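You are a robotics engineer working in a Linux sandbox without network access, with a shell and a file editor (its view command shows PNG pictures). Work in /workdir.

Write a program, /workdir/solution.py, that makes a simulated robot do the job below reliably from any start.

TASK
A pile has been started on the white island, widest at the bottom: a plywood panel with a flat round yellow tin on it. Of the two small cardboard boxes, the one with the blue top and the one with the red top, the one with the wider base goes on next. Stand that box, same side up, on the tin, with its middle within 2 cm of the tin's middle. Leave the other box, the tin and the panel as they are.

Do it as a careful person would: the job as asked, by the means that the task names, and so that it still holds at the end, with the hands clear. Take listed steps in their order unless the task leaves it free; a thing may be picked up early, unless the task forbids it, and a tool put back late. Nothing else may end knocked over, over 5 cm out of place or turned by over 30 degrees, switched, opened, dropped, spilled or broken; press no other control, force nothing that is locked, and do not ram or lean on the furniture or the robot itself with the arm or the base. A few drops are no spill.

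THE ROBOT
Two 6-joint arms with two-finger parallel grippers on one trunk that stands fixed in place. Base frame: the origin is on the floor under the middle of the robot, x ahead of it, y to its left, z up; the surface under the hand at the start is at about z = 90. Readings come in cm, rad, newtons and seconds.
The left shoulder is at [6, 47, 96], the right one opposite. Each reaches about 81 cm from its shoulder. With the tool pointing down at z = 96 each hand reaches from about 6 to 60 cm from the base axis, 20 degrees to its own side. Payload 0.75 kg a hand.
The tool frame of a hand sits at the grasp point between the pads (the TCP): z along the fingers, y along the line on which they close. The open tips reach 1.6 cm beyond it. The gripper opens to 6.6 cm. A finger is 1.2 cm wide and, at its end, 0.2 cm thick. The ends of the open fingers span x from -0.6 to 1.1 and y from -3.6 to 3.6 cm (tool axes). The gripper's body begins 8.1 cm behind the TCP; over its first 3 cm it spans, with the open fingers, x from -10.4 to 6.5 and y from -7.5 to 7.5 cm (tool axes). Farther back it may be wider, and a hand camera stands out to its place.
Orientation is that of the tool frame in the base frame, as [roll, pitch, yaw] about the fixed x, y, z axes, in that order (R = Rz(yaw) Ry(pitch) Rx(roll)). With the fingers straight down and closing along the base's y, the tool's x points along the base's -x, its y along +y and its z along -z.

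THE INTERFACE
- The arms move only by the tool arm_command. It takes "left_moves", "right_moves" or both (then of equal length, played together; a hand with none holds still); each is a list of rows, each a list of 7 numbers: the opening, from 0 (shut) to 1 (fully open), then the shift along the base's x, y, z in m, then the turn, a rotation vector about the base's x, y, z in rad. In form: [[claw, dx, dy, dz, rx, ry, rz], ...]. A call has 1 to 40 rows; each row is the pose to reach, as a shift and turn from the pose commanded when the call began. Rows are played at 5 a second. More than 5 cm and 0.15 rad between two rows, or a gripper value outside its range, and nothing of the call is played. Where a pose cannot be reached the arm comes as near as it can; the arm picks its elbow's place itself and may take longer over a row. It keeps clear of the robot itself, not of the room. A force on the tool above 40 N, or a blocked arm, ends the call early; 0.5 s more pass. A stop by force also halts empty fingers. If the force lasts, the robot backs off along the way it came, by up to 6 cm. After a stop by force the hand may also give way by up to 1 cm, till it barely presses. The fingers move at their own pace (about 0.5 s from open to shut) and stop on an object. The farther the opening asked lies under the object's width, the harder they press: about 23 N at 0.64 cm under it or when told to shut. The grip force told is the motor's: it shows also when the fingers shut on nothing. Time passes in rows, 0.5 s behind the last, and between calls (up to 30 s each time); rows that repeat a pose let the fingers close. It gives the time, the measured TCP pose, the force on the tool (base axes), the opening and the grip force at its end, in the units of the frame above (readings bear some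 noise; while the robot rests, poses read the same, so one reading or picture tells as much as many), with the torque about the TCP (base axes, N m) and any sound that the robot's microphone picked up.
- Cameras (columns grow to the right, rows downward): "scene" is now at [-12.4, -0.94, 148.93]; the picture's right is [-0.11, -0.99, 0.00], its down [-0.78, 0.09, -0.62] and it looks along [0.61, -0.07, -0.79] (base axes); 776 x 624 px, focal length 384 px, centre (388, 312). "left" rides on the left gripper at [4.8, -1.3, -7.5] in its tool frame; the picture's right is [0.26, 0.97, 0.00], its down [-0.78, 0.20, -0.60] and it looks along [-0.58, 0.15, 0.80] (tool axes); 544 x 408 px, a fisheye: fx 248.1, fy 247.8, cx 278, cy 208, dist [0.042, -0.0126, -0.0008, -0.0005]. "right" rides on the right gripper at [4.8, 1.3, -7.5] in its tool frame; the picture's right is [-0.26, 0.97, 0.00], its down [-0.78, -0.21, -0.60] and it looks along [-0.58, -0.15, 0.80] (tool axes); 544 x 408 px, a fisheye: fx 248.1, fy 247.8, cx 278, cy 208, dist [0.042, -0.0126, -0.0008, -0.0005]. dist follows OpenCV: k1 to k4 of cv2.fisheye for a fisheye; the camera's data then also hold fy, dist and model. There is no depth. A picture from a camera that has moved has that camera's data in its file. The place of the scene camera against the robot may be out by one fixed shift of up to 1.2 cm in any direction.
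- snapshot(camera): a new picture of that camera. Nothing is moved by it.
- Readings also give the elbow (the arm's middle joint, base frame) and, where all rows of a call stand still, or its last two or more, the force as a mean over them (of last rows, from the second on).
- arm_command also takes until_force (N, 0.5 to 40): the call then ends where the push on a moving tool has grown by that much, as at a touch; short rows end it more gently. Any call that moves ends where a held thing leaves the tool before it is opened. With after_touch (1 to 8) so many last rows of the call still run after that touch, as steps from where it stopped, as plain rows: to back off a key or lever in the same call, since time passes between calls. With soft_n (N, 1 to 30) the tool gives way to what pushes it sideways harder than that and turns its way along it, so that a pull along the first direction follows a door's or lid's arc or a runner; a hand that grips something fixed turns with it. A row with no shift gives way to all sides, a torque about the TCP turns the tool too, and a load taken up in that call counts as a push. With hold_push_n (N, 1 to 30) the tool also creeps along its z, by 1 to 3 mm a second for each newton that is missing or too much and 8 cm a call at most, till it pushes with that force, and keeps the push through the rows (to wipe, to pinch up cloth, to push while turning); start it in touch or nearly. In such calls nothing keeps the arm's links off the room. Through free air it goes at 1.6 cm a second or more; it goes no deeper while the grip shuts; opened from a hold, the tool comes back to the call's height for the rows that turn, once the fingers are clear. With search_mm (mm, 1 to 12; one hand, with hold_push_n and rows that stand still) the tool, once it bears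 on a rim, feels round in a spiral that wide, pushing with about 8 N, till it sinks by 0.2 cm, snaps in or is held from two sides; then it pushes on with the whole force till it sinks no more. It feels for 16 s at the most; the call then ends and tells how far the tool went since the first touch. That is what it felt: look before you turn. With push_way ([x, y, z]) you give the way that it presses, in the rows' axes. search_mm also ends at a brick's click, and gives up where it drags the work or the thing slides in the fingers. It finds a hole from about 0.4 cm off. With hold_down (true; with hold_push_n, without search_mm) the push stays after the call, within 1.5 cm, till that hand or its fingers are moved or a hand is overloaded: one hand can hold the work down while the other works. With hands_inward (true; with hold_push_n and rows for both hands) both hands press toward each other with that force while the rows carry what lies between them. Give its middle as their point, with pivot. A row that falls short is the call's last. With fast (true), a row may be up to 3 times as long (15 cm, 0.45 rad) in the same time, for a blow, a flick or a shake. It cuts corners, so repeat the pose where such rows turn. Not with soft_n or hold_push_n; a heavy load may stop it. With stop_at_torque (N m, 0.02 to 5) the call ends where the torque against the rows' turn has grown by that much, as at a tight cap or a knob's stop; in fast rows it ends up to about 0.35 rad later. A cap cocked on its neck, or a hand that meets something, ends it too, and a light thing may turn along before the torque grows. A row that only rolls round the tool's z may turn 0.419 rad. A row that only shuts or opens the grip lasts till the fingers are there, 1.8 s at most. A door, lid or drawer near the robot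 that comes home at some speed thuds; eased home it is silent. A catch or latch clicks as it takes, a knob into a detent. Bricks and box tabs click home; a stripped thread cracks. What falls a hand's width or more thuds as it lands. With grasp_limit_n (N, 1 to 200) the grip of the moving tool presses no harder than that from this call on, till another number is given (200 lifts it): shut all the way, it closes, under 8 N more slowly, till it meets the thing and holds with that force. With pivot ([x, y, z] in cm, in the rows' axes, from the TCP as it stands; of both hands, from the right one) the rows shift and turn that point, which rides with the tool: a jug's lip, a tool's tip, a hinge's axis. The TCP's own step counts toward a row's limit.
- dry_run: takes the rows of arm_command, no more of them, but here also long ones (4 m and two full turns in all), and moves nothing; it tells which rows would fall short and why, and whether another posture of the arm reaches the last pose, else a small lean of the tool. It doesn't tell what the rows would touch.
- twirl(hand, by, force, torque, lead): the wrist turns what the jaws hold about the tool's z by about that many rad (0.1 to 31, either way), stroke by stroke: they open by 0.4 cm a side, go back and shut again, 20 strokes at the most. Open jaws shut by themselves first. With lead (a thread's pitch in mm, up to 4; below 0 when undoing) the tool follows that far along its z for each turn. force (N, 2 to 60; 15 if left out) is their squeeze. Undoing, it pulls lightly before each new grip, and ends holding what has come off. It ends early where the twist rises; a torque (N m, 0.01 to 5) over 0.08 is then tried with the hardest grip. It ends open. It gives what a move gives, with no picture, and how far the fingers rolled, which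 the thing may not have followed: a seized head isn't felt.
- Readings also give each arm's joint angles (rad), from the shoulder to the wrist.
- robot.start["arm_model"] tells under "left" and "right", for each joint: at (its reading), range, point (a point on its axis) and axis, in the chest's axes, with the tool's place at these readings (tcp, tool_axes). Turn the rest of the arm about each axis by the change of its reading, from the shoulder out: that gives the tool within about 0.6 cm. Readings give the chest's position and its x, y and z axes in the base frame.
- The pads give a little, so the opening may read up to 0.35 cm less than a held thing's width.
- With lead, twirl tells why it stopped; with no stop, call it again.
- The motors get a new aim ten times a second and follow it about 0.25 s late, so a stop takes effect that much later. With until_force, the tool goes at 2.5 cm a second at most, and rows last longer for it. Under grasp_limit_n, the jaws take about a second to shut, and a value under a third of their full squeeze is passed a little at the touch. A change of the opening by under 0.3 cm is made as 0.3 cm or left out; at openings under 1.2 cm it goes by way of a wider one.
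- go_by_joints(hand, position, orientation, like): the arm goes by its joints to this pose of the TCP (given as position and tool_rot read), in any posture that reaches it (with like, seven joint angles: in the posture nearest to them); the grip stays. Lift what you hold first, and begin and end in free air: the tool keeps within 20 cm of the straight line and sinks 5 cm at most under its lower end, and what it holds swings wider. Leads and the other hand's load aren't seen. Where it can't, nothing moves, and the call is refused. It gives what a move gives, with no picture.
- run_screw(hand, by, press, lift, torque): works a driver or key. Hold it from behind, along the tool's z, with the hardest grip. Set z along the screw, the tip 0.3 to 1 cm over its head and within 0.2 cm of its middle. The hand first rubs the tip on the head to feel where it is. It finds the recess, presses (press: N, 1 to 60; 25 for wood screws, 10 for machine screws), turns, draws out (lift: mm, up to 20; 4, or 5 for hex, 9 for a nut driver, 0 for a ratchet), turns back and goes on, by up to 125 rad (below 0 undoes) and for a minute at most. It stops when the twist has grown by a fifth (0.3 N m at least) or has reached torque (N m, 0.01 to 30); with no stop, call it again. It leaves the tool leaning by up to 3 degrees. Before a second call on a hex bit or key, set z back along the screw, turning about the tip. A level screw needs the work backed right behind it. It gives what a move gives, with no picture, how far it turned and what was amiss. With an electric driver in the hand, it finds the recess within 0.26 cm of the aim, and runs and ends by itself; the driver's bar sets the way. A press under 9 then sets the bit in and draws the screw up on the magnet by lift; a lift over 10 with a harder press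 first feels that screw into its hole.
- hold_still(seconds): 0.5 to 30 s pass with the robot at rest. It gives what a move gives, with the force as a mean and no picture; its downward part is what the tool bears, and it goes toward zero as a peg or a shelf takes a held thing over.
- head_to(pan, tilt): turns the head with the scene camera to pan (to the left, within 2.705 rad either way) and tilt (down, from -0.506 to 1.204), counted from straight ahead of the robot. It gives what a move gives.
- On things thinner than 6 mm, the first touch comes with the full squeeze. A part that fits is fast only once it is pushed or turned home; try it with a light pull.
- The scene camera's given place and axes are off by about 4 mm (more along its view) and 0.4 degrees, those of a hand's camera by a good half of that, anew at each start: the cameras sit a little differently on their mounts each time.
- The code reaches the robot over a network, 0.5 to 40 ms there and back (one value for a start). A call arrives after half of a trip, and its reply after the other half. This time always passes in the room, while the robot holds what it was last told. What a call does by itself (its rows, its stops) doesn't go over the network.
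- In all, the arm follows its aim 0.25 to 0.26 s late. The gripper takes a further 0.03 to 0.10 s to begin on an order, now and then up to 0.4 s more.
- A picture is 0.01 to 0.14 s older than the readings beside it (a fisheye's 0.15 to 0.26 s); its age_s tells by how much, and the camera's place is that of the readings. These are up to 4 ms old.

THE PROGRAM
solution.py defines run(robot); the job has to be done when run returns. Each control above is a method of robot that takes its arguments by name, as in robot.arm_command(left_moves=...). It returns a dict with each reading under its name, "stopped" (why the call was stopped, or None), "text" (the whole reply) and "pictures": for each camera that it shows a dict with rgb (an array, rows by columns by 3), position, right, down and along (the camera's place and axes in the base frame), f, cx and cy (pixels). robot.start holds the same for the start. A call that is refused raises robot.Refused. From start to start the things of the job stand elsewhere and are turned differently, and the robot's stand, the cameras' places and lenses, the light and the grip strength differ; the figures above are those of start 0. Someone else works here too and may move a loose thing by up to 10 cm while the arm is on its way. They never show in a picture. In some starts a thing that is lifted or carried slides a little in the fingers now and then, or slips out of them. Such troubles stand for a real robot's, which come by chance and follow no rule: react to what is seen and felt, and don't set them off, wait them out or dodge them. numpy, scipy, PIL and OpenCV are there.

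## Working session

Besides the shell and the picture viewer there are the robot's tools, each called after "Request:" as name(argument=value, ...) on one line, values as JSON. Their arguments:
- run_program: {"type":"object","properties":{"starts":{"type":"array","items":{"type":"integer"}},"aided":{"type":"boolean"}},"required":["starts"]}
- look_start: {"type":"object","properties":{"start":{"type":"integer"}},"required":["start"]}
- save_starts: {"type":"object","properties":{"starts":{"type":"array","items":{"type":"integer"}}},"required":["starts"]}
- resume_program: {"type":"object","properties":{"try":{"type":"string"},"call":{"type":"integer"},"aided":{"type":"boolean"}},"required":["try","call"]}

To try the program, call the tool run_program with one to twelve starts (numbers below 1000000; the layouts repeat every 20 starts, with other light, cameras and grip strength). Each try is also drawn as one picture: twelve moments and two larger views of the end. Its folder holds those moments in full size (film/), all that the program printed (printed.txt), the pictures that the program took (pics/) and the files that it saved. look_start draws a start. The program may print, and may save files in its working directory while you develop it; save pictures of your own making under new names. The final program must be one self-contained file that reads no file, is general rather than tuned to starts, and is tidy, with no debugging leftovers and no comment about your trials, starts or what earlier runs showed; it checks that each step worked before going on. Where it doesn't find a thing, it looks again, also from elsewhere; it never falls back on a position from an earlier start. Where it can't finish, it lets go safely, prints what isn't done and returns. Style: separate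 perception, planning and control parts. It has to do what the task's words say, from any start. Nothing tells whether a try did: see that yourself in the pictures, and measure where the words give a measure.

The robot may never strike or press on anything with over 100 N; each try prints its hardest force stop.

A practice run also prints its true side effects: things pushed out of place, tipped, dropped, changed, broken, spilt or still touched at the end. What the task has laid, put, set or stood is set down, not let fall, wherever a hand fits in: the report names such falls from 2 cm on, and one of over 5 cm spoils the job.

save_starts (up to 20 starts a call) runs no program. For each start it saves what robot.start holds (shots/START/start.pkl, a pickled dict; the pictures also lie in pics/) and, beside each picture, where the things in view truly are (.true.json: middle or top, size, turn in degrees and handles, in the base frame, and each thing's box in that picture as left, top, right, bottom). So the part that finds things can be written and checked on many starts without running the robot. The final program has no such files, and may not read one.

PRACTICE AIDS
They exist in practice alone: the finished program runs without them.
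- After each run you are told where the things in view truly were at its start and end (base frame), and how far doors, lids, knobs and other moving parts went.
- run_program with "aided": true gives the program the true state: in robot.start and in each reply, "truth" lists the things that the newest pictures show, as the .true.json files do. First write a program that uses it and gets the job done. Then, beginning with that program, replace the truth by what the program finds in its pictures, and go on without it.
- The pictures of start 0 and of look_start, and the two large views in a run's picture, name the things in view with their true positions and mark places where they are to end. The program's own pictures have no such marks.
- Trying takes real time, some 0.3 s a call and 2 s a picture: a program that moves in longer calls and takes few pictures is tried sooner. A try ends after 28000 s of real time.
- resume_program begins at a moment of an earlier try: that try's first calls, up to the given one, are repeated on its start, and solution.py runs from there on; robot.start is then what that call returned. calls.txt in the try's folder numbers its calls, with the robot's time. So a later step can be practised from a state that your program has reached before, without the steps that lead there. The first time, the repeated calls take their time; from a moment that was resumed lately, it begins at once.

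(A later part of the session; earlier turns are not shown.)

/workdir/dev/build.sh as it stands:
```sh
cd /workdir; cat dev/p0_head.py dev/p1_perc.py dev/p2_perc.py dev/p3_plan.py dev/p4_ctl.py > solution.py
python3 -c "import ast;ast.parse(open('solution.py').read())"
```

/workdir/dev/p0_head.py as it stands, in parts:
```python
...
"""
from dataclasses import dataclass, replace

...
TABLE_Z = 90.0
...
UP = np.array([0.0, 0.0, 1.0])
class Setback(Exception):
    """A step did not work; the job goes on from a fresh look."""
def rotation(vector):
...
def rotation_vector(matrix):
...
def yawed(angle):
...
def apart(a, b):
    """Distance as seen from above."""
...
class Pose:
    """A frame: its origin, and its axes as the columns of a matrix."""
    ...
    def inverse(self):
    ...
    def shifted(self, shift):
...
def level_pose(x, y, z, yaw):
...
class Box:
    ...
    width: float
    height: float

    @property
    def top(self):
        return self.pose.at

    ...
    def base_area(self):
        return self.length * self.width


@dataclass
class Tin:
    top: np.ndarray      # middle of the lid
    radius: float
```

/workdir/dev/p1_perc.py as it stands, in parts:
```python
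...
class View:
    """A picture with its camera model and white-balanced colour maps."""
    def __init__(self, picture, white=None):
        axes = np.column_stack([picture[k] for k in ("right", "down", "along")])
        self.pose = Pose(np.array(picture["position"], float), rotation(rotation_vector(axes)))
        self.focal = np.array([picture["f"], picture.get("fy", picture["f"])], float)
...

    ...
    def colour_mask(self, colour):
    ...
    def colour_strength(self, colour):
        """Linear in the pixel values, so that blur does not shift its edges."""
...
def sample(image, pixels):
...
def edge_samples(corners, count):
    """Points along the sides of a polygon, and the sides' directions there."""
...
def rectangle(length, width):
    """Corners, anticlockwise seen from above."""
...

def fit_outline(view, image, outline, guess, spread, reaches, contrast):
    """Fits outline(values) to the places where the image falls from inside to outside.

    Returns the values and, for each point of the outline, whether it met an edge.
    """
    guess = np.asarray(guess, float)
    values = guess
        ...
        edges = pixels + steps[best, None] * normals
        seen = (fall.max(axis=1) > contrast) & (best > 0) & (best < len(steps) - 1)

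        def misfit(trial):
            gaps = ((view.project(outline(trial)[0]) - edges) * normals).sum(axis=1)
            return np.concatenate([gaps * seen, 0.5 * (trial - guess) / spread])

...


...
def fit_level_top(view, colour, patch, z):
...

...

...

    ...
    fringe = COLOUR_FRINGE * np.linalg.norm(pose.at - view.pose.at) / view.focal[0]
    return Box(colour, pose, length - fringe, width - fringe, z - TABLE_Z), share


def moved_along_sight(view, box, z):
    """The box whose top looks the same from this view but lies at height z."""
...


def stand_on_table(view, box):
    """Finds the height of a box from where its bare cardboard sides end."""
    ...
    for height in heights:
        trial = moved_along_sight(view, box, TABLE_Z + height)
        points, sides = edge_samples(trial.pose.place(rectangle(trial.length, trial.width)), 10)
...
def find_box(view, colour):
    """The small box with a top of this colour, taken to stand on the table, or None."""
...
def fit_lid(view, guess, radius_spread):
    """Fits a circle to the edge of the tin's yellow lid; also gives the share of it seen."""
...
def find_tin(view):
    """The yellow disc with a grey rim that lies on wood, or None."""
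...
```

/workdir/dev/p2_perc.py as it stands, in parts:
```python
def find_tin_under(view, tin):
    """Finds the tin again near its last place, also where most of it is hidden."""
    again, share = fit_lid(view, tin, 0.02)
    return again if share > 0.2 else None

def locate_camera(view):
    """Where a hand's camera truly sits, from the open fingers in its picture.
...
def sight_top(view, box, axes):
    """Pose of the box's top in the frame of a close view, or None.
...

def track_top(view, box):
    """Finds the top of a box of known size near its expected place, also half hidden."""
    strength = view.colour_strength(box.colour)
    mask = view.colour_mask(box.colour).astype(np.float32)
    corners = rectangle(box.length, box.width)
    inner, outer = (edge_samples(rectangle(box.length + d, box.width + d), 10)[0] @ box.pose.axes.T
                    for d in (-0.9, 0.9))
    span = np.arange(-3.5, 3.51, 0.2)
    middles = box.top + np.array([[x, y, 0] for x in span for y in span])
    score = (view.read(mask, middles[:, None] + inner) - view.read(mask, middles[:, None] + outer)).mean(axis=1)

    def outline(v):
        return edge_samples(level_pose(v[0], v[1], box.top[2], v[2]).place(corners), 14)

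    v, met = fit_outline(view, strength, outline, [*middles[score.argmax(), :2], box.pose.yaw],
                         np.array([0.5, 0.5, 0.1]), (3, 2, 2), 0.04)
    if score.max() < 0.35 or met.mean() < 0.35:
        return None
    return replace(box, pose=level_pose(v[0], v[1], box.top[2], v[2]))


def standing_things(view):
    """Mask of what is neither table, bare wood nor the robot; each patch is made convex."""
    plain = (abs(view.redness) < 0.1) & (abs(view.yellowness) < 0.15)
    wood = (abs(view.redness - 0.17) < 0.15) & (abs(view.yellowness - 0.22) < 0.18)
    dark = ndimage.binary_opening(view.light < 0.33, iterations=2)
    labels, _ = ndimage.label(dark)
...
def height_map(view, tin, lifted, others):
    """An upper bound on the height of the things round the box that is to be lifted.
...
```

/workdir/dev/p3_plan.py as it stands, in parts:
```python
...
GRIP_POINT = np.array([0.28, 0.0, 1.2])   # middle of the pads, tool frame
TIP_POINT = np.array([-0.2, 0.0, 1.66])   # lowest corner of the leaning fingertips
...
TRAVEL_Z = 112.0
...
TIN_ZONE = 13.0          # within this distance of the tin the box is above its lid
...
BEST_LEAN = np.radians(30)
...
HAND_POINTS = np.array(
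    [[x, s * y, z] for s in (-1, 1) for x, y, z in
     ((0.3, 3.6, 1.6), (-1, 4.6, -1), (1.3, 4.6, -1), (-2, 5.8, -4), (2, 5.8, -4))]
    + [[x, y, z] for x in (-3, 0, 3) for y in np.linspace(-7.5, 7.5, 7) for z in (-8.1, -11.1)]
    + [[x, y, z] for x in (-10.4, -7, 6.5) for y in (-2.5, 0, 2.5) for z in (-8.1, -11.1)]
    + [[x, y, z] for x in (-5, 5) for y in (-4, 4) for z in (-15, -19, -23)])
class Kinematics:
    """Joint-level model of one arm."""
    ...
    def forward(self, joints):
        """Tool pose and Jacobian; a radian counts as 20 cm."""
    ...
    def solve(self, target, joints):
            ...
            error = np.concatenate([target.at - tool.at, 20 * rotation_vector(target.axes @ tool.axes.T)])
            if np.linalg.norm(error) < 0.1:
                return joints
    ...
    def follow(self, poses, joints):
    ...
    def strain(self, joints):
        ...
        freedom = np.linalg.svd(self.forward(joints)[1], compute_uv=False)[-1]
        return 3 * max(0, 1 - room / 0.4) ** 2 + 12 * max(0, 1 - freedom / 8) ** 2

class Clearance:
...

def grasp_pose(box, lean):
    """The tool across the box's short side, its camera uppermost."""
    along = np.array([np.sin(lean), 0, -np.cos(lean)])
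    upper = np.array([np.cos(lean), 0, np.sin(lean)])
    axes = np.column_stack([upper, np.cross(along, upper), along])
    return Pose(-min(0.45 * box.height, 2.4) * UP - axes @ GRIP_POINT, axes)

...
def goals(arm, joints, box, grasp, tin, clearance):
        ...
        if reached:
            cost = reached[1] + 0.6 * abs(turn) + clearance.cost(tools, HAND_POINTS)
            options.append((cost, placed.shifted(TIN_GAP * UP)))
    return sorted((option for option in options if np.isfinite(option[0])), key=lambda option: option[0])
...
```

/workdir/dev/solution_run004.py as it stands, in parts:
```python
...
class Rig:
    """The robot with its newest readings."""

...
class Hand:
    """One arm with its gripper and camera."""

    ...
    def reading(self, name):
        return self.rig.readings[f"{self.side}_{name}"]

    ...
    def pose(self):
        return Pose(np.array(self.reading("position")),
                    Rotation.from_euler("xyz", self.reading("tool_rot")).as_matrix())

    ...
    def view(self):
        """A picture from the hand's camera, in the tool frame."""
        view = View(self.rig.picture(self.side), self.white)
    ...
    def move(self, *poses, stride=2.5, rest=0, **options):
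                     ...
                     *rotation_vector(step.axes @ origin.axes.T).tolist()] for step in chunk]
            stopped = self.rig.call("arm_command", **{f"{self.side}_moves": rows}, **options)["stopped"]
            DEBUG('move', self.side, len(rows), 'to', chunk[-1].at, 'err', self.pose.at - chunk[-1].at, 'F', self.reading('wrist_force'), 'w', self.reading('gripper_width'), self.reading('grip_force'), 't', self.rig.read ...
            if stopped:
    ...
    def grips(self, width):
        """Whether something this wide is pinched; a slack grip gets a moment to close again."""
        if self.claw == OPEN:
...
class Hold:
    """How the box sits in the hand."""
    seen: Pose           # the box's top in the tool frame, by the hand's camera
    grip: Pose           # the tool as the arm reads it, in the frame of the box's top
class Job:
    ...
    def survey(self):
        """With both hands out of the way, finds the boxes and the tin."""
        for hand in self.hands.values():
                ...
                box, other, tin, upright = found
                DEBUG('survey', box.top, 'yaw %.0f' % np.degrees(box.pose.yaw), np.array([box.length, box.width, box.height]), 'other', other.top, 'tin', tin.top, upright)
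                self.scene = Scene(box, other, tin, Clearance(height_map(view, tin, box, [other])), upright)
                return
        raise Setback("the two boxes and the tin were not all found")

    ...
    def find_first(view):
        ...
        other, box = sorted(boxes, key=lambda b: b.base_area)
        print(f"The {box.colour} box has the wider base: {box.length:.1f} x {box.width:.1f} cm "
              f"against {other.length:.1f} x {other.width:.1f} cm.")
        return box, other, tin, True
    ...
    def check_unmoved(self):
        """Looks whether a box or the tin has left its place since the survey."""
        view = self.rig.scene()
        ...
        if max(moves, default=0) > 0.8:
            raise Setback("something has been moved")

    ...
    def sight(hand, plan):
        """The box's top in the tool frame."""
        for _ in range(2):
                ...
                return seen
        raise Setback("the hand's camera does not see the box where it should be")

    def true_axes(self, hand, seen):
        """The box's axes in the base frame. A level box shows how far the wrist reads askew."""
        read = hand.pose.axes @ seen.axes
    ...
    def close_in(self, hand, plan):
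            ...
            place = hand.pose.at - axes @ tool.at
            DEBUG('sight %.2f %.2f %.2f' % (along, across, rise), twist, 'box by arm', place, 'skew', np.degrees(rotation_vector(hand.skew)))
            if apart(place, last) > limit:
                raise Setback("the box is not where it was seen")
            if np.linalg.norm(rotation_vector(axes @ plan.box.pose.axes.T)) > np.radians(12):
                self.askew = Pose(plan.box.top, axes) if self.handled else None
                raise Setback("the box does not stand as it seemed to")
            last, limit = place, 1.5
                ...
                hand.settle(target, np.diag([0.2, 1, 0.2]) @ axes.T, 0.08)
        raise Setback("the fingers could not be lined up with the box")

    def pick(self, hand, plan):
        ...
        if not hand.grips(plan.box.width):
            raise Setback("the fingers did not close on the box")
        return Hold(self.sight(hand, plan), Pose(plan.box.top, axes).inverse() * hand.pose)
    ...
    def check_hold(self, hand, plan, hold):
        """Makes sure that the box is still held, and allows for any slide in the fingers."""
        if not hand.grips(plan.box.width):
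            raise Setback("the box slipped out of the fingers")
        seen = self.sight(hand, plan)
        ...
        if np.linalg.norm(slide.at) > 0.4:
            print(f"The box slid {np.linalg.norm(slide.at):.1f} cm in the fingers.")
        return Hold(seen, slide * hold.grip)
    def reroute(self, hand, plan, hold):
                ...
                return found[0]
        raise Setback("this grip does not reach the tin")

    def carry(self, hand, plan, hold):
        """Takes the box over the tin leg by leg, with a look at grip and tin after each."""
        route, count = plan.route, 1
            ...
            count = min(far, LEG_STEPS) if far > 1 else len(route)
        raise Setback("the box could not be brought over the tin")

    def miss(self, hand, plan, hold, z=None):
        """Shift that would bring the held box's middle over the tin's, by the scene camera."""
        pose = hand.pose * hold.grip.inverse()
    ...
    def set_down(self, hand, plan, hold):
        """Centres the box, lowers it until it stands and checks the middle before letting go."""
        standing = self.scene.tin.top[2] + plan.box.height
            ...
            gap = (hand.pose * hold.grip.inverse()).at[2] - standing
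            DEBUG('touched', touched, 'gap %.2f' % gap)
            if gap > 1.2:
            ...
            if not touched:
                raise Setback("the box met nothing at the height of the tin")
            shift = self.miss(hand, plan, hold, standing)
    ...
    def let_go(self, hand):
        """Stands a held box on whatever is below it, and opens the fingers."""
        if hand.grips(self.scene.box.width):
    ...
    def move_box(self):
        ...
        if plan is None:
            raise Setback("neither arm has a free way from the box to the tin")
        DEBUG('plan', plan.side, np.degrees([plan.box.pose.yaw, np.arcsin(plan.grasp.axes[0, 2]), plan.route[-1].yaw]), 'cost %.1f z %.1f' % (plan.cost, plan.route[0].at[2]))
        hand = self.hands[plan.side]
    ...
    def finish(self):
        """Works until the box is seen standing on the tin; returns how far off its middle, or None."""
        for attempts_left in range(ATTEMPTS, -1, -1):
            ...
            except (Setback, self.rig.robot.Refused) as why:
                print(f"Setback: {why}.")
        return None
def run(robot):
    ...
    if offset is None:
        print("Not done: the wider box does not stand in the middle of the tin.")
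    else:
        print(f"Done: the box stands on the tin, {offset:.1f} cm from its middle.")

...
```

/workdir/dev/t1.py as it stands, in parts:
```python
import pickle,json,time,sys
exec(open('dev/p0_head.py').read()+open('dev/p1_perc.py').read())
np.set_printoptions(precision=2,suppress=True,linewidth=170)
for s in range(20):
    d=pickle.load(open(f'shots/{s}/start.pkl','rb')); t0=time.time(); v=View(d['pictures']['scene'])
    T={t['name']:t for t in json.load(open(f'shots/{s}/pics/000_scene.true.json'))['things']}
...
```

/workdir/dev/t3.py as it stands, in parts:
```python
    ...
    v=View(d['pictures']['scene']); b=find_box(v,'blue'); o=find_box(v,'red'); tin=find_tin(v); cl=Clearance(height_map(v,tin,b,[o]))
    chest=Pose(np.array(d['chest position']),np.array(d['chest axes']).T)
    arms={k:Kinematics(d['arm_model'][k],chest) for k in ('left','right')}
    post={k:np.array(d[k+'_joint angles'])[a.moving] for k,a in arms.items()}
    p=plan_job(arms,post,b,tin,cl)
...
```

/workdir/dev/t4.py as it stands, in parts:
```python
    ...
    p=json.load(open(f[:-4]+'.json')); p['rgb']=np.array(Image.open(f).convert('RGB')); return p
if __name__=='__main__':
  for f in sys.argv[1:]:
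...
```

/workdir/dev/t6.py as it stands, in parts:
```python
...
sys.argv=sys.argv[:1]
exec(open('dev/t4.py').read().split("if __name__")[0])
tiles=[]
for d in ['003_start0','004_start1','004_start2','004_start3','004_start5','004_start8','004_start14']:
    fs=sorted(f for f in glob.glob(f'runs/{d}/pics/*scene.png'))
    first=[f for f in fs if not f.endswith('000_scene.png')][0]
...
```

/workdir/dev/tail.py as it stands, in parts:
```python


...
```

View /workdir/dev/g.png

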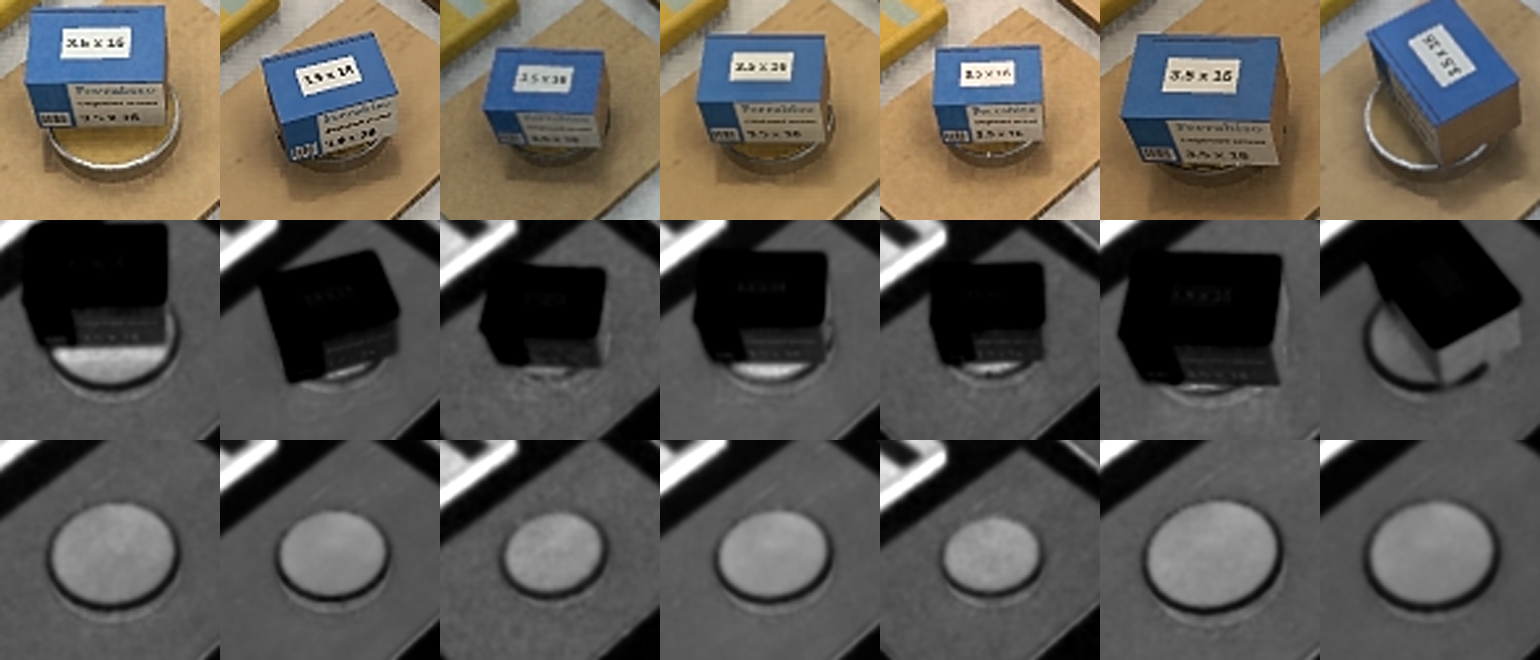

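```bash
cd /workdir && python3 - <<'EOF'
import re
def sub(path, old, new, count=1):
    s=open(path).read()
    assert s.count(old)>=1, (path, old)
    if count==1: assert s.count(old)==1, (path, old, s.count(old))
    open(path,'w').write(s.replace(old,new))

sub('dev/p0_head.py', '''    height: float

    @property
    def top''', '''    height: float
    eye: np.ndarray      # where it was seen from

    @property
    def top''')
sub('dev/p0_head.py', '''        return self.length * self.width

''', '''        return self.length * self.width

    def with_top_at(self, z):
        """The box that looks the same from the eye but has its top at height z."""
        scale = (z - self.eye[2]) / (self.top[2] - self.eye[2])
        return replace(self, pose=self.pose.shifted((scale - 1) * (self.top - self.eye)),
                       length=self.length * scale, width=self.width * scale)

''')
s=open('dev/p1_perc.py').read()
a=s.index('def moved_along_sight'); b=s.index('def stand_on_table')
s=s[:a]+s[b:]
s=s.replace('moved_along_sight(view, box, TABLE_Z + height)','box.with_top_at(TABLE_Z + height)')
s=s.replace('width - fringe, z - TABLE_Z), share','width - fringe, z - TABLE_Z, view.pose.at), share')
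s=s.replace('def fit_outline(view, image, outline, guess, spread, reaches, contrast):','def fit_outline(view, image, outline, guess, spread, reaches, contrast, hidden=None):')
s=s.replace('''    Returns the values and, for each point of the outline, whether it met an edge.
''','''    Returns the values and, for each point of the outline, whether it met an edge.
    Edges within the hidden mask do not count.
''')
s=s.replace('''(best < len(steps) - 1)

''','''(best < len(steps) - 1)
        if hidden is not None:
            seen &= sample(hidden, edges) < 0.5

''')
open('dev/p1_perc.py','w').write(s)

s=open('dev/p2_perc.py').read()
s=s.replace('''    """Finds the tin again near its last place, also where most of it is hidden."""
    again, share = fit_lid(view, tin, 0.02)
    return again if share > 0.2 else None''','''    """The tin under a box: measured anew if enough of its lid shows, else as last seen."""
    again, share = fit_lid(view, tin, 0.02)
    return again if share > 0.3 else tin''')
a=s.index('def track_top'); b=s.index('def standing_things')
s=s[:a]+'''def track_top(view, box):
    """Finds the top of a box of known size near its expected place, also behind the dark hand."""
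    mask = view.colour_mask(box.colour)
    dark = (view.light < 0.25) & ~ndimage.binary_dilation(mask)
    dark = ndimage.binary_opening(dark, iterations=1)
    inner, outer = (edge_samples(rectangle(box.length + d, box.width + d), 14)[0] @ box.pose.axes.T
                    for d in (-0.8, 0.8))
    span = np.arange(-3.0, 3.01, 0.2)
    middles = box.top + np.array([[x, y, 0] for x in span for y in span])
    within, beyond = middles[:, None] + inner, middles[:, None] + outer
    in_view = (1 - view.read(dark, within)) * (1 - view.read(dark, beyond))
    score = (in_view * (2 * view.read(mask, within) - 2 * view.read(mask, beyond) - 1)).sum(axis=1)
    best = middles[np.argmax(score - apart(middles, box.top))]

    def outline(v):
        pose = level_pose(v[0], v[1], box.top[2], v[2])
        return edge_samples(pose.place(rectangle(box.length + 0.15, box.width + 0.15)), 14)

    v, met = fit_outline(view, view.colour_strength(box.colour), outline, [*best[:2], box.pose.yaw],
                         np.array([0.5, 0.5, 0.1]), (3, 2, 2), 0.04, ndimage.binary_dilation(dark, iterations=3))
    if met.reshape(2, 2, -1).sum(axis=(0, 2)).min() < 4:
        return None
    return replace(box, pose=level_pose(v[0], v[1], box.top[2], v[2]))


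'''+s[b:]
open('dev/p2_perc.py','w').write(s)

sub('dev/p3_plan.py','if np.linalg.norm(error) < 0.1:','if np.linalg.norm(error) < 0.02:')
sub('dev/p3_plan.py','12 * max(0, 1 - freedom / 8) ** 2','25 * max(0, 1 - freedom / 8) ** 2')
sub('dev/p3_plan.py','''            cost = reached[1] + 0.6 * abs(turn) + clearance.cost(tools, HAND_POINTS)
''','''            hides_box = max(0, placed.axes[0, 0])
            cost = reached[1] + 0.6 * abs(turn) + 3 * hides_box + clearance.cost(tools, HAND_POINTS)
''')
sub('dev/p3_plan.py','def grasp_pose(box, lean):\n    """The tool across the box\'s short side, its camera uppermost."""\n    along = np.array([np.sin(lean), 0, -np.cos(lean)])\n    upper = np.array([np.cos(lean), 0, np.sin(lean)])\n    axes = np.column_stack([upper, np.cross(along, upper), along])\n',
 'def leaning(lean):\n    """Tool axes with the fingers pointing down and toward +x, the camera uppermost."""\n    along = np.array([np.sin(lean), 0, -np.cos(lean)])\n    upper = np.array([np.cos(lean), 0, np.sin(lean)])\n    return np.column_stack([upper, np.cross(along, upper), along])\n\n\ndef grasp_pose(box, lean):\n    """The tool across the box\'s short side, in the frame of its top."""\n    axes = leaning(lean)\n')
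EOF
cat > dev/p4_ctl.py <<'EOF'
# ------------------------------------------------------------------- control

OPEN, SHUT = 1.0, 0.0
GRIP_FORCE = 14.0
LEAST_GRIP = 4.0
DEAD_BAND = np.array([0.0035, 0.015, 0.008, 0.002, 0.004, 0.004])   # rad by which each joint trails
DROOP = 0.3              # the hand hangs this far under its reading
PROBE_STEP = 0.6
ASKEW_TILT = np.radians(7)
LEG_STEPS = 7
COLOURS = ("blue", "red")
SIDES = {"right": -1, "left": 1}
HEAD_AIMS = ((0.0, 1.03), (-0.35, 0.9), (0.35, 1.15))
PLACE_TOLERANCE = 1.4
ATTEMPTS = 7


def DEBUG(*a):
    print(*a, file=open('debug.txt', 'a'))


class Rig:
    """The robot with its newest readings."""

    def __init__(self, robot):
        self.robot = robot
        self.readings = dict(robot.start)

    def call(self, name, **arguments):
        reply = getattr(self.robot, name)(**arguments)
        self.readings.update(reply)
        return reply

    def picture(self, camera):
        return self.robot.snapshot(camera=camera)["pictures"][camera]

    def scene(self):
        return View(self.picture("scene"))

    def aim_head(self, aim):
        self.call("head_to", pan=aim[0], tilt=aim[1])


class Hand:
    """One arm with its gripper and camera."""

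    def __init__(self, rig, side):
        self.rig, self.side = rig, side
        start = rig.robot.start
        chest = Pose(np.array(start["chest position"]), np.array(start["chest axes"]).T)
        self.arm = Kinematics(start["arm_model"][side], chest)
        self.parked = self.arm.solve(Pose(np.array([20, 35 * SIDES[side], 117]), yawed(np.pi) @ leaning(0)),
                                     self.joints)
        self.claw = OPEN
        self.lead = np.zeros(6)  # how far each joint's command is ahead of the joint
        self.skew = np.eye(3)    # turn from the wrist as it reads to the wrist as it is
        view = View(start["pictures"][side])
        self.white = view.white
        self.nominal_mount = view.pose = self.pose.inverse() * view.pose
        self.mount, self.mount_seen = locate_camera(view)

    def reading(self, name):
        return self.rig.readings[f"{self.side}_{name}"]

    @property
    def pose(self):
        return Pose(np.array(self.reading("position")),
                    Rotation.from_euler("xyz", self.reading("tool_rot")).as_matrix())

    @property
    def joints(self):
        return np.array(self.reading("joint angles"))[self.arm.moving]

    def view(self):
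        """A picture from the hand's camera, in the tool frame."""
        view = View(self.rig.picture(self.side), self.white)
        if self.claw == OPEN and self.mount_seen < 0.85:
            view.pose = self.nominal_mount
            self.mount, self.mount_seen = max(locate_camera(view), (self.mount, self.mount_seen),
                                              key=lambda fit: fit[1])
        view.pose = self.mount
        return view

    def drive(self, path, rest=1, **options):
        """Plays joint angles, each joint led by its dead band; returns why it was stopped, or None."""
        last = self.joints
        origin = self.arm.forward(last + self.lead)[0]
        commands = []
        for joints in path:
            self.lead = np.clip(self.lead + 25 * (joints - last), -DEAD_BAND, DEAD_BAND)
            commands.append(self.arm.forward(joints + self.lead)[0])
            last = joints
        commands = spaced([origin, *commands], 4.8, 0.14) + commands[-1:] * rest
        for first in range(0, len(commands), 40):
            chunk = commands[first:first + 40]
            rows = [[self.claw, *((step.at - origin.at) / 100).tolist(),
                     *rotation_vector(step.axes @ origin.axes.T).tolist()] for step in chunk]
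            stopped = self.rig.call("arm_command", **{f"{self.side}_moves": rows}, **options)["stopped"]
            DEBUG('move', self.side, len(rows), 'at', self.pose.at, 'err', self.arm.forward(self.joints)[0].at - self.arm.forward(last)[0].at, 'dq', np.round(1000 * (self.joints - last)), 'F', self.reading('wrist_force'), 'w', self.reading('gripper_width'), self.reading('grip_force'), 't', self.rig.readings['clock'], stopped or '')
            if stopped:
                self.lead = np.zeros(6)
                return stopped
            origin = chunk[-1]
        return None

    def move(self, *poses, stride=2.5):
        """Moves the tool through the poses; returns why it did not get there, or None."""
        here, path = self.pose, [self.joints]
        model = self.arm.forward(self.joints)[0]
        for step in spaced([here, *poses], stride, 0.03 * stride + 0.02):
            joints = self.arm.solve(Pose(step.at + model.at - here.at, step.axes @ here.axes.T @ model.axes),
                                    path[-1])
            if joints is None:
                return self.drive(path) or "the pose is out of reach"
            path.append(joints)
        return self.drive(path[1:])

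    def go(self, *poses, stride=2.5):
        self.expect(self.move(*poses, stride=stride))

    def expect(self, stopped):
        if stopped:
            raise Setback(f"the {self.side} arm did not get through ({stopped})")

    def set_claw(self, claw, **options):
        self.claw = claw
        self.drive([self.joints], rest=4, **options)

    def grips(self, width):
        """Whether something this wide is pinched; a slack grip gets a moment to close again."""
        if self.claw == OPEN:
            return False
        if self.reading("grip_force") < LEAST_GRIP:
            self.set_claw(SHUT)
        return abs(self.reading("gripper_width") - width) < 0.8 and self.reading("grip_force") >= LEAST_GRIP

    def lower_to_touch(self, depth):
        """Sinks step by step, by that much at most; tells whether something then bears the load."""
        start, stalls = self.pose, []
        while len(stalls) < 2:
            before = self.pose.at[2]
            if before < start.at[2] - depth or self.reading("grip_force") < LEAST_GRIP:
                return False
            target = at_height(start, before - PROBE_STEP)
            if self.move(target, stride=PROBE_STEP / 1.9):
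                return self.reading("grip_force") >= LEAST_GRIP
            stalls = [*stalls, target.at - self.pose.at] if before - self.pose.at[2] < PROBE_STEP / 2 else []
        self.lead += np.linalg.solve(self.arm.forward(self.joints)[1], [*sum(stalls), 0, 0, 0])
        self.drive([self.joints])
        return True

    def rise(self):
        """Straight up from whatever lies between the fingers, then to the travel height."""
        if self.pose.at[2] < TRAVEL_Z - 7:
            self.go(self.pose.shifted(5 * UP), stride=1.0)
        pose = self.pose
        inward = (self.arm.shoulder - pose.at) * [1, 1, 0]
        for share in np.arange(0, 0.5, 0.05):
            high = at_height(pose.shifted(share * inward), TRAVEL_Z)
            reached = self.arm.follow(spaced([pose, high], 3, 1), self.joints)
            if reached and reached[1] < 3:
                break
        self.go(high)

    def park(self):
        """Out of the way, by the joints, so that the wrist unwinds as it came."""
        if abs(self.joints - self.parked).max() < 0.1:
            return
        if self.pose.at[2] < TRAVEL_Z - 4:
            self.rise()
        self.claw = OPEN
        count = int(abs(self.joints - self.parked).max() / 0.07) + 1
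        self.expect(self.drive(np.linspace(self.joints, self.parked, count + 1)[1:]))

    def look_out(self):
        """A view down on the island from this hand's camera, in the base frame."""
        side = SIDES[self.side]
        self.go(Pose(np.array([20, 8 * side, 116]), yawed(-0.75 * np.pi * side) @ leaning(BEST_LEAN)))
        view = self.view()
        view.pose = Pose(self.pose.at, self.skew @ self.pose.axes) * view.pose
        self.park()
        return view


@dataclass
class Scene:
    box: Box
    other: Box
    tin: Tin
    clearance: Clearance
    upright: bool


@dataclass
class Hold:
    """How the box sits in the hand."""
    seen: Pose           # the box's top in the tool frame, by the hand's camera
    grip: Pose           # the tool as the arm reads it, in the frame of the box's top


class Job:
    def __init__(self, robot):
        self.rig = Rig(robot)
        self.hands = {side: Hand(self.rig, side) for side in SIDES}
        self.scene = None
        self.handled = False     # whether the box has been in the fingers
        self.askew = None        # the box's pose, if it was seen resting on an edge

    # Looking

    def further_views(self):
        for aim in HEAD_AIMS[1:]:
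            self.rig.aim_head(aim)
            view = self.rig.scene()
            self.rig.aim_head(HEAD_AIMS[0])
            yield view
        for hand in self.hands.values():
            yield hand.look_out()

    def survey(self):
        """With both hands out of the way, finds the boxes and the tin."""
        for hand in self.hands.values():
            hand.park()
        self.rig.aim_head(HEAD_AIMS[0])
        overview = self.rig.scene()
        boxes, tin = dict.fromkeys(COLOURS), None
        for view in chain([overview], self.further_views()):
            boxes = {colour: box or find_box(view, colour) for colour, box in boxes.items()}
            tin = tin or find_tin(view) or self.covered_tin(view, boxes)
            DEBUG('found', [b and np.array([*b.top, b.length, b.width]) for b in boxes.values()], tin)
            if tin and all(boxes.values()):
                break
        else:
            raise Setback("the two boxes and the tin were not all found")
        box, other, upright = self.recognise(boxes, tin) if self.scene else self.choose(boxes)
        DEBUG('survey', box.top, 'yaw %.0f' % np.degrees(box.pose.yaw), np.array([box.length, box.width, box.height]), 'other', other.top, 'tin', tin.top, upright)
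        self.scene = Scene(box, other, tin, Clearance(height_map(overview, tin, box, [other])), upright)

    def covered_tin(self, view, boxes):
        """The tin, if the box is seen covering the place where it was."""
        box = self.handled and boxes[self.scene.box.colour]
        if box and apart(self.on_lid(box, self.scene.tin).top, self.scene.tin.top) < 2 * self.scene.tin.radius:
            return find_tin_under(view, self.scene.tin)
        return None

    def on_lid(self, box, tin):
        return box.with_top_at(tin.top[2] + self.scene.box.height)

    @staticmethod
    def choose(boxes):
        other, box = sorted(boxes.values(), key=lambda b: b.base_area)
        print(f"The {box.colour} box has the wider base: {box.length:.1f} x {box.width:.1f} cm "
              f"against {other.length:.1f} x {other.width:.1f} cm.")
        return box, other, True

    def recognise(self, boxes, tin):
        """As choose, but the box and its size are known, and it may stand on the tin."""
        known = self.scene.box
        box = self.on_lid(boxes[known.colour], tin)
        if apart(box.top, tin.top) > tin.radius + 1:
            box = box.with_top_at(TABLE_Z + known.height)
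        upright = abs(box.length - known.length) < 0.7 and abs(box.width - known.width) < 0.6
        pose = self.askew if self.askew and apart(self.askew.at, box.top) < 1 else box.pose
        return replace(known, pose=pose, eye=box.eye), boxes[self.scene.other.colour], upright

    def check_unmoved(self):
        """Looks whether a box or the tin has left its place since the survey."""
        view = self.rig.scene()
        tin = find_tin(view)
        moves = [apart(tin.top, self.scene.tin.top)] if tin else []
        for known in (self.scene.box, self.scene.other):
            box = find_box(view, known.colour)
            box = box and box.with_top_at(known.top[2])
            if box and abs(box.base_area / known.base_area - 1) < 0.15:
                moves.append(apart(box.top, known.top))
        DEBUG('unmoved', np.array(moves))
        if max(moves, default=0) > 0.8:
            raise Setback("something has been moved")

    @staticmethod
    def sight(hand, plan):
        """The box's top in the tool frame."""
        for _ in range(2):
            seen = sight_top(hand.view(), plan.box, plan.grasp.axes.T)
            if seen:
                return seen
        raise Setback("the hand's camera does not see the box where it should be")

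    def true_axes(self, hand, seen):
        """The box's axes in the base frame. A level box shows how far the wrist reads askew."""
        read = hand.pose.axes @ seen.axes
        corrected = hand.skew @ read
        if self.handled and Pose(seen.at, corrected).tilt > ASKEW_TILT:
            return corrected
        swing = np.cross(read[:, 2], UP)
        hand.skew = rotation(swing * np.arccos(np.clip(read[2, 2], -1, 1)) / max(np.linalg.norm(swing), 1e-9))
        return hand.skew @ read

    # Taking the box

    def close_in(self, hand, plan):
        """Steers the open fingers down round the box; returns the pose of its top."""
        grasp = plan.grasp
        gate = 0.7 - grasp.place(TIP_POINT)[2]
        last, limit = plan.box.top, 4.0
        for _ in range(25):
            seen = self.sight(hand, plan)
            axes = self.true_axes(hand, seen)
            tool = seen.inverse()
            along, across, rise = tool.place(GRIP_POINT) - grasp.place(GRIP_POINT)
            twist = np.degrees(rotation_vector(tool.axes @ grasp.axes.T))
            place = hand.pose.at - axes @ tool.at
            DEBUG('sight %.2f %.2f %.2f' % (along, across, rise), twist, 'box by arm', place, 'skew', np.degrees(rotation_vector(hand.skew)))
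            if apart(place, last) > limit:
                raise Setback("the box is not where it was seen")
            if np.linalg.norm(rotation_vector(axes @ plan.box.pose.axes.T)) > np.radians(14):
                self.askew = Pose(plan.box.top, axes) if self.handled else None
                raise Setback("the box does not stand as it seemed to")
            last, limit = place, 1.5
            square = abs(across) < 0.13 and abs(along) < 0.6 and abs(twist[2]) < 2 and abs(twist[0]) < 2.5
            if rise > gate + 0.5:
                next_rise = gate + max(0, 0.45 * (rise - gate) - 1.0)
            elif rise > gate - 0.9:
                next_rise = rise - 1.5 if square else gate
            elif rise > 0.35:
                next_rise = max(0, rise - 1.5) if abs(across) < 0.45 else gate
            else:
                # A box that has been let go before may rest on the panel or the tin.
                top = plan.box.with_top_at(place[2] - DROOP).top if self.handled else plan.box.top
                return Pose(top, axes)
            wanted = grasp.shifted(next_rise * UP)
            hand.go(Pose(hand.pose.at + axes @ (wanted.at - tool.at),
                         axes @ wanted.axes @ tool.axes.T @ axes.T @ hand.pose.axes),
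                    stride=0.5 if rise < gate + 3 else 1.5)
        raise Setback("the fingers could not be lined up with the box")

    def pick(self, hand, plan):
        hover = hover_pose(plan.box, plan.grasp)
        hand.go(at_height(hover, max(hover.at[2], TRAVEL_Z)), hover, stride=3.0)
        self.check_unmoved()
        top = self.close_in(hand, plan)
        self.handled, self.askew = True, None
        hand.set_claw(SHUT, grasp_limit_n=GRIP_FORCE)
        if not hand.grips(plan.box.width):
            raise Setback("the fingers did not close on the box")
        return Hold(self.sight(hand, plan), top.inverse() * hand.pose)

    # Carrying it

    def check_hold(self, hand, plan, hold):
        """Makes sure that the box is still held, and allows for any slide in the fingers."""
        if not hand.grips(plan.box.width):
            raise Setback("the box slipped out of the fingers")
        seen = self.sight(hand, plan)
        slide = seen.inverse() * hold.seen
        DEBUG('hold', slide.at, np.degrees(rotation_vector(slide.axes)))
        if np.linalg.norm(slide.at) > 0.4:
            print(f"The box slid {np.linalg.norm(slide.at):.1f} cm in the fingers.")
        return Hold(seen, slide * hold.grip)

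    def reroute(self, hand, plan, hold, extra_height):
        box = replace(plan.box, pose=hand.pose * hold.grip.inverse())
        scene = self.scene
        low = max(box.top[2], plan.route[0].at[2]) + extra_height
        for _, goal in goals(hand.arm, hand.joints, box, hold.grip, scene.tin, scene.clearance)[:4]:
            found = plan_route(hand.arm, hand.joints, box, hold.grip, low, goal, scene.clearance)
            if found:
                return found[0]
        raise Setback("this grip does not reach the tin")

    def carry(self, hand, plan, hold):
        """Takes the box over the tin leg by leg, with a look at grip and tin after each."""
        route, count, stops = plan.route, 1, 0
        for _ in range(15):
            leg, route = route[:count], route[count:]
            stopped = hand.move(*[pose * hold.grip for pose in leg], stride=1.0 if count == 1 else 2.2)
            hold = self.check_hold(hand, plan, hold)
            tin = find_tin(self.rig.scene())
            tin_moved = tin and apart(tin.top, self.scene.tin.top) > 1
            if tin_moved:
                self.scene.tin = tin
            if stopped or tin_moved:
                stops += bool(stopped)
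                hand.expect(stops > 2 and stopped)
                route = self.reroute(hand, plan, hold, 1.5 if stopped else 0)
            if not route:
                return hold
            far = sum(apart(pose.at, self.scene.tin.top) > TIN_ZONE - 2 for pose in route)
            count = min(far, LEG_STEPS) if far > 1 else len(route)
        raise Setback("the box could not be brought over the tin")

    def miss(self, hand, plan, hold, z=None):
        """Shift that would bring the held box's middle over the tin's, by the scene camera."""
        pose = hand.pose * hold.grip.inverse()
        box = track_top(self.rig.scene(), replace(plan.box, pose=at_height(pose, z or pose.at[2])))
        DEBUG('miss', 'arm', pose.at, 'scene', box and box.top, 'tin', self.scene.tin.top)
        return (self.scene.tin.top - (box.top if box else pose.at)) * [1, 1, 0]

    def set_down(self, hand, plan, hold):
        """Centres the box, lowers it until it stands and checks the middle before letting go."""
        standing = self.scene.tin.top[2] + plan.box.height
        shift = self.miss(hand, plan, hold)
        for tries_left in (2, 1, 0):
            if np.linalg.norm(shift) > 0.25:
                hand.move(hand.pose.shifted(shift), stride=0.7)
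            gap = (hand.pose * hold.grip.inverse()).at[2] - standing
            touched = hand.lower_to_touch(gap + 1.5)
            hold = self.check_hold(hand, plan, hold)
            DEBUG('touched', touched, 'gap %.2f' % ((hand.pose * hold.grip.inverse()).at[2] - standing))
            if not touched:
                shift = np.zeros(3)
                continue
            shift = self.miss(hand, plan, hold, standing)
            if np.linalg.norm(shift) < 0.8 or not tries_left:
                hand.set_claw(OPEN)
                return
            hand.go(hand.pose.shifted(1.3 * UP), stride=0.7)
        raise Setback("the box met nothing at the height of the tin")

    def let_go(self, hand):
        """Stands a held box on whatever is below it, and opens the fingers."""
        for _ in range(3):
            if not hand.grips(self.scene.box.width) or hand.lower_to_touch(hand.pose.at[2] - TABLE_Z - 2.5):
                break
        if hand.claw == SHUT and hand.reading("gripper_width") > 1:
            hand.set_claw(OPEN)

    # The whole job

    def move_box(self):
        scene = self.scene
        plan = plan_job({side: hand.arm for side, hand in self.hands.items()},
                        {side: hand.joints for side, hand in self.hands.items()},
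                        scene.box, scene.tin, scene.clearance)
        if plan is None:
            raise Setback("neither arm has a free way from the box to the tin")
        DEBUG('plan', plan.side, np.degrees([plan.box.pose.yaw, np.arcsin(plan.grasp.axes[0, 2]), plan.route[-1].yaw]), 'cost %.1f z %.1f' % (plan.cost, plan.route[0].at[2]))
        hand = self.hands[plan.side]
        try:
            hold = self.pick(hand, plan)
            hold = self.carry(hand, plan, hold)
            self.set_down(hand, plan, hold)
        finally:
            self.let_go(hand)

    def finish(self):
        """Works until the box is seen standing on the tin; returns how far off its middle, or None."""
        for attempts_left in range(ATTEMPTS, -1, -1):
            try:
                self.survey()
                offset = apart(self.scene.box.top, self.scene.tin.top)
                if offset < PLACE_TOLERANCE and self.scene.upright:
                    return offset
                if attempts_left:
                    self.move_box()
            except (Setback, self.rig.robot.Refused) as why:
                DEBUG('SETBACK', why)
                print(f"Setback: {why}.")
        return None


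def run(robot):
    np.set_printoptions(precision=2, suppress=True, linewidth=200)  # DEBUG
    offset = Job(robot).finish()
    if offset is None:
        print("Not done: the wider box does not stand in the middle of the tin.")
    else:
        print(f"Done: the box stands on the tin, {offset:.1f} cm from its middle.")
EOF
sed -i 's/^from dataclasses import dataclass, replace/from dataclasses import dataclass, replace\nfrom itertools import chain/' dev/p0_head.py
sh dev/build.sh; cat dev/t3.py dev/t1.py
```

```text
import pickle,json,time,sys
exec(''.join(open(f'dev/{n}.py').read() for n in ('p0_head','p1_perc','p2_perc','p3_plan')))
np.set_printoptions(precision=2,suppress=True,linewidth=170)
for s in range(20):
    d=pickle.load(open(f'shots/{s}/start.pkl','rb')); t0=time.time()
    v=View(d['pictures']['scene']); b=find_box(v,'blue'); o=find_box(v,'red'); tin=find_tin(v); cl=Clearance(height_map(v,tin,b,[o]))
    chest=Pose(np.array(d['chest position']),np.array(d['chest axes']).T)
    arms={k:Kinematics(d['arm_model'][k],chest) for k in ('left','right')}
    post={k:np.array(d[k+'_joint angles'])[a.moving] for k,a in arms.items()}
    p=plan_job(arms,post,b,tin,cl)
    if p is None: print(s,None); continue
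    a=arms[p.side]; q=a.follow(spaced([a.forward(post[p.side])[0],p.box.pose*p.grasp]+[r*p.grasp for r in p.route],10,.4),post[p.side])[0]
    pts=load_points(b,p.grasp); gaps=[cl.of(r.place(pts)).min() for r in p.route]
    print(s,p.side,'head %.0f lean %.0f end %.0f cost %.1f'%(np.degrees(p.box.yaw),np.degrees(np.arcsin(p.grasp.axes[0,2])),np.degrees(np.arctan2(*p.route[-1].axes[1::-1,0])),p.cost),q,'sv %.1f'%np.linalg.svd(a.forward(q)[1])[1][-1],'gap %.1f %.1f z %.1f'%(gaps[0],min(gaps),p.route[0].at[2]),len(p.route),'%.1fs'%(time.time()-t0))
import pickle,json,time,sys
exec(open('dev/p0_head.py').read()+open('dev/p1_perc.py').read())
np.set_printoptions(precision=2,suppress=True,linewidth=170)
for s in range(20):
    d=pickle.load(open(f'shots/{s}/start.pkl','rb')); t0=time.time(); v=View(d['pictures']['scene'])
    T={t['name']:t for t in json.load(open(f'shots/{s}/pics/000_scene.true.json'))['things']}
    o=f'{s:2d} '
    for c,n in (('blue','16 mm screw box'),('red','cover cap box')):
        b=find_box(v,c)
        o+= f"{b.top[:2]-T[n]['centre'][:2]} {(np.degrees(b.pose.yaw)-T[n]['yaw']+90)%180-90:5.1f} {np.array([b.length,b.width,b.height])} | " if b else 'None | '
    t=find_tin(v); o+= f"{t.top[:2]-T['wax tin']['centre'][:2]} {t.radius:.2f} {fit_lid(v,t,.5)[1]:.2f}" if t else 'None'
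    print(o,round(time.time()-t0,1))
```

```bash
cd /workdir && sed -i 's/p.box.yaw/p.box.pose.yaw/' dev/t3.py && python3 dev/t3.py && cat > dev/t7.py <<'EOF'
import sys,glob,re
sys.argv=sys.argv[:1]
exec(open('dev/t4.py').read().split("if __name__")[0])
rng=np.random.default_rng(0)
for d in ['003_start0','004_start1','004_start2','004_start3','004_start5','004_start8','004_start14']:
    fs=sorted(f for f in glob.glob(f'runs/{d}/pics/*scene.png'))
    b=find_box(View(load(fs[-1])),'blue').with_top_at(98.2)
    v=View(load(fs[-2]))
    out=[]
    for k in range(5):
        e=rng.normal(size=3)*[1,1,0]
        g=replace(b,pose=level_pose(*(b.top+e),b.pose.yaw+rng.normal()*0.05),length=8.5,width=6.0)
        t=track_top(v,g); out.append(t and (t.top-b.top)[:2])
    print(d,b.top,*out)
EOF
python3 dev/t7.py
```

```text
0 right head 135 lean 32 end 90 cost 3.1 [1.15 0.44 1.29 0.28 0.91 2.61] sv 7.4 gap 8.2 4.8 z 98.8 14 1.5s
1 right head 135 lean 32 end 90 cost 3.6 [1.06 0.39 1.37 0.34 0.91 2.48] sv 7.6 gap 12.8 6.1 z 98.8 17 1.7s
2 right head 135 lean 42 end 90 cost 5.4 [1.19 0.6  1.11 0.36 0.77 2.59] sv 6.3 gap 7.5 5.6 z 98.7 16 1.7s
3 right head 135 lean 37 end 90 cost 5.8 [1.12 0.55 1.14 0.35 0.88 2.54] sv 6.7 gap 6.7 4.9 z 98.9 20 1.9s
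4 right head 135 lean 32 end 90 cost 3.4 [1.17 0.46 1.26 0.27 0.92 2.62] sv 7.3 gap 5.7 5.7 z 99.0 15 1.5s
5 right head 135 lean 37 end 90 cost 9.8 [1.03 0.56 1.13 0.41 0.92 2.43] sv 6.6 gap 1.2 1.2 z 98.9 17 1.6s
6 right head 135 lean 32 end 90 cost 3.8 [1.17 0.46 1.25 0.26 0.92 2.63] sv 7.3 gap 10.0 5.0 z 98.8 17 1.6s
7 right head 135 lean 37 end 90 cost 3.8 [1.02 0.51 1.21 0.42 0.9  2.41] sv 6.9 gap 3.9 3.9 z 99.0 13 1.4s
8 right head 135 lean 32 end 90 cost 18.8 [1.2  0.72 0.82 0.22 1.09 2.73] sv 4.9 gap 2.1 2.1 z 98.8 15 1.2s
9 right head 135 lean 42 end 90 cost 5.4 [1.19 0.61 1.08 0.36 0.79 2.59] sv 6.2 gap 7.2 6.3 z 98.9 15 1.6s
10 right head 135 lean 32 end 105 cost 3.0 [1.03 0.43 1.3  0.46 1.05 2.17] sv 7.5 gap 9.8 6.3 z 98.8 14 1.6s
11 right head 135 lean 42 end 90 cost 5.7 [1.01 0.53 1.22 0.52 0.81 2.33] sv 6.5 gap 8.1 4.7 z 98.8 19 1.8s
12 right head 135 lean 32 end 90 cost 3.7 [1.14 0.45 1.28 0.28 0.92 2.59] sv 7.4 gap 7.9 5.9 z 98.8 17 1.7s
13 right head 136 lean 37 end 91 cost 5.6 [1.03 0.51 1.22 0.42 0.89 2.4 ] sv 6.9 gap 3.4 3.4 z 98.6 23 1.7s
14 right head -44 lean 26 end 36 cost 10.1 [ 1.37  0.58  1.03 -0.33  1.21 -2.32] sv 6.2 gap 5.7 3.6 z 98.7 27 1.7s
15 right head 135 lean 37 end 90 cost 4.5 [1.03 0.54 1.17 0.41 0.9  2.43] sv 6.7 gap 5.8 5.6 z 98.9 16 1.4s
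16 right head 135 lean 32 end 90 cost 5.6 [1.16 0.44 1.29 0.27 0.91 2.61] sv 7.4 gap 3.5 3.5 z 99.0 23 1.7s
17 right head 135 lean 37 end 90 cost 3.4 [1.02 0.53 1.19 0.42 0.9  2.41] sv 6.8 gap 4.5 4.2 z 98.8 11 1.3s
18 right head 135 lean 32 end 90 cost 2.9 [1.16 0.43 1.3  0.28 0.9  2.61] sv 7.5 gap 5.4 4.6 z 98.7 13 1.6s
19 right head 136 lean 42 end 91 cost 5.6 [1.11 0.55 1.19 0.45 0.78 2.45] sv 6.4 gap 8.2 4.0 z 98.9 19 1.8s
003_start0 [26.9   8.99 98.2 ] [ 0.14 -0.06] [ 0.15 -0.06] [ 0.15 -0.06] [ 0.15 -0.06] [ 0.15 -0.06]
004_start1 [28.15  5.05 98.2 ] [-0.06 -0.14] [-0.06 -0.14] [-0.06 -0.14] [-0.06 -0.14] [-0.05 -0.14]
004_start2 [24.46 15.04 98.2 ] [0.25 0.01] [0.25 0.01] [0.26 0.01] [0.29 0.01] [0.28 0.01]
004_start3 [28.27 11.65 98.2 ] [ 0.02 -0.06] [ 0.01 -0.06] [ 0.01 -0.06] [ 0.   -0.05] [ 0.02 -0.06]
004_start5 [32.12  9.1  98.2 ] [ 0.03 -0.06] [ 0.04 -0.06] [ 0.04 -0.06] [ 0.03 -0.06] [ 0.03 -0.06]
004_start8 [24.52 14.64 98.2 ] [3.13 2.15] [3.57 2.13] [-1.03  2.15] [3.08 2.15] [3.57 2.13]
004_start14 [24.56  7.74 98.2 ] None None None None None
```

```bash
cd /workdir && sed -i 's/span = np.arange(-3.0, 3.01, 0.2)/span = np.arange(-3.6, 3.61, 0.2)/' dev/p2_perc.py && sh dev/build.sh && cat dev/tail.py >> solution.py
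```

```text
(no output)
```

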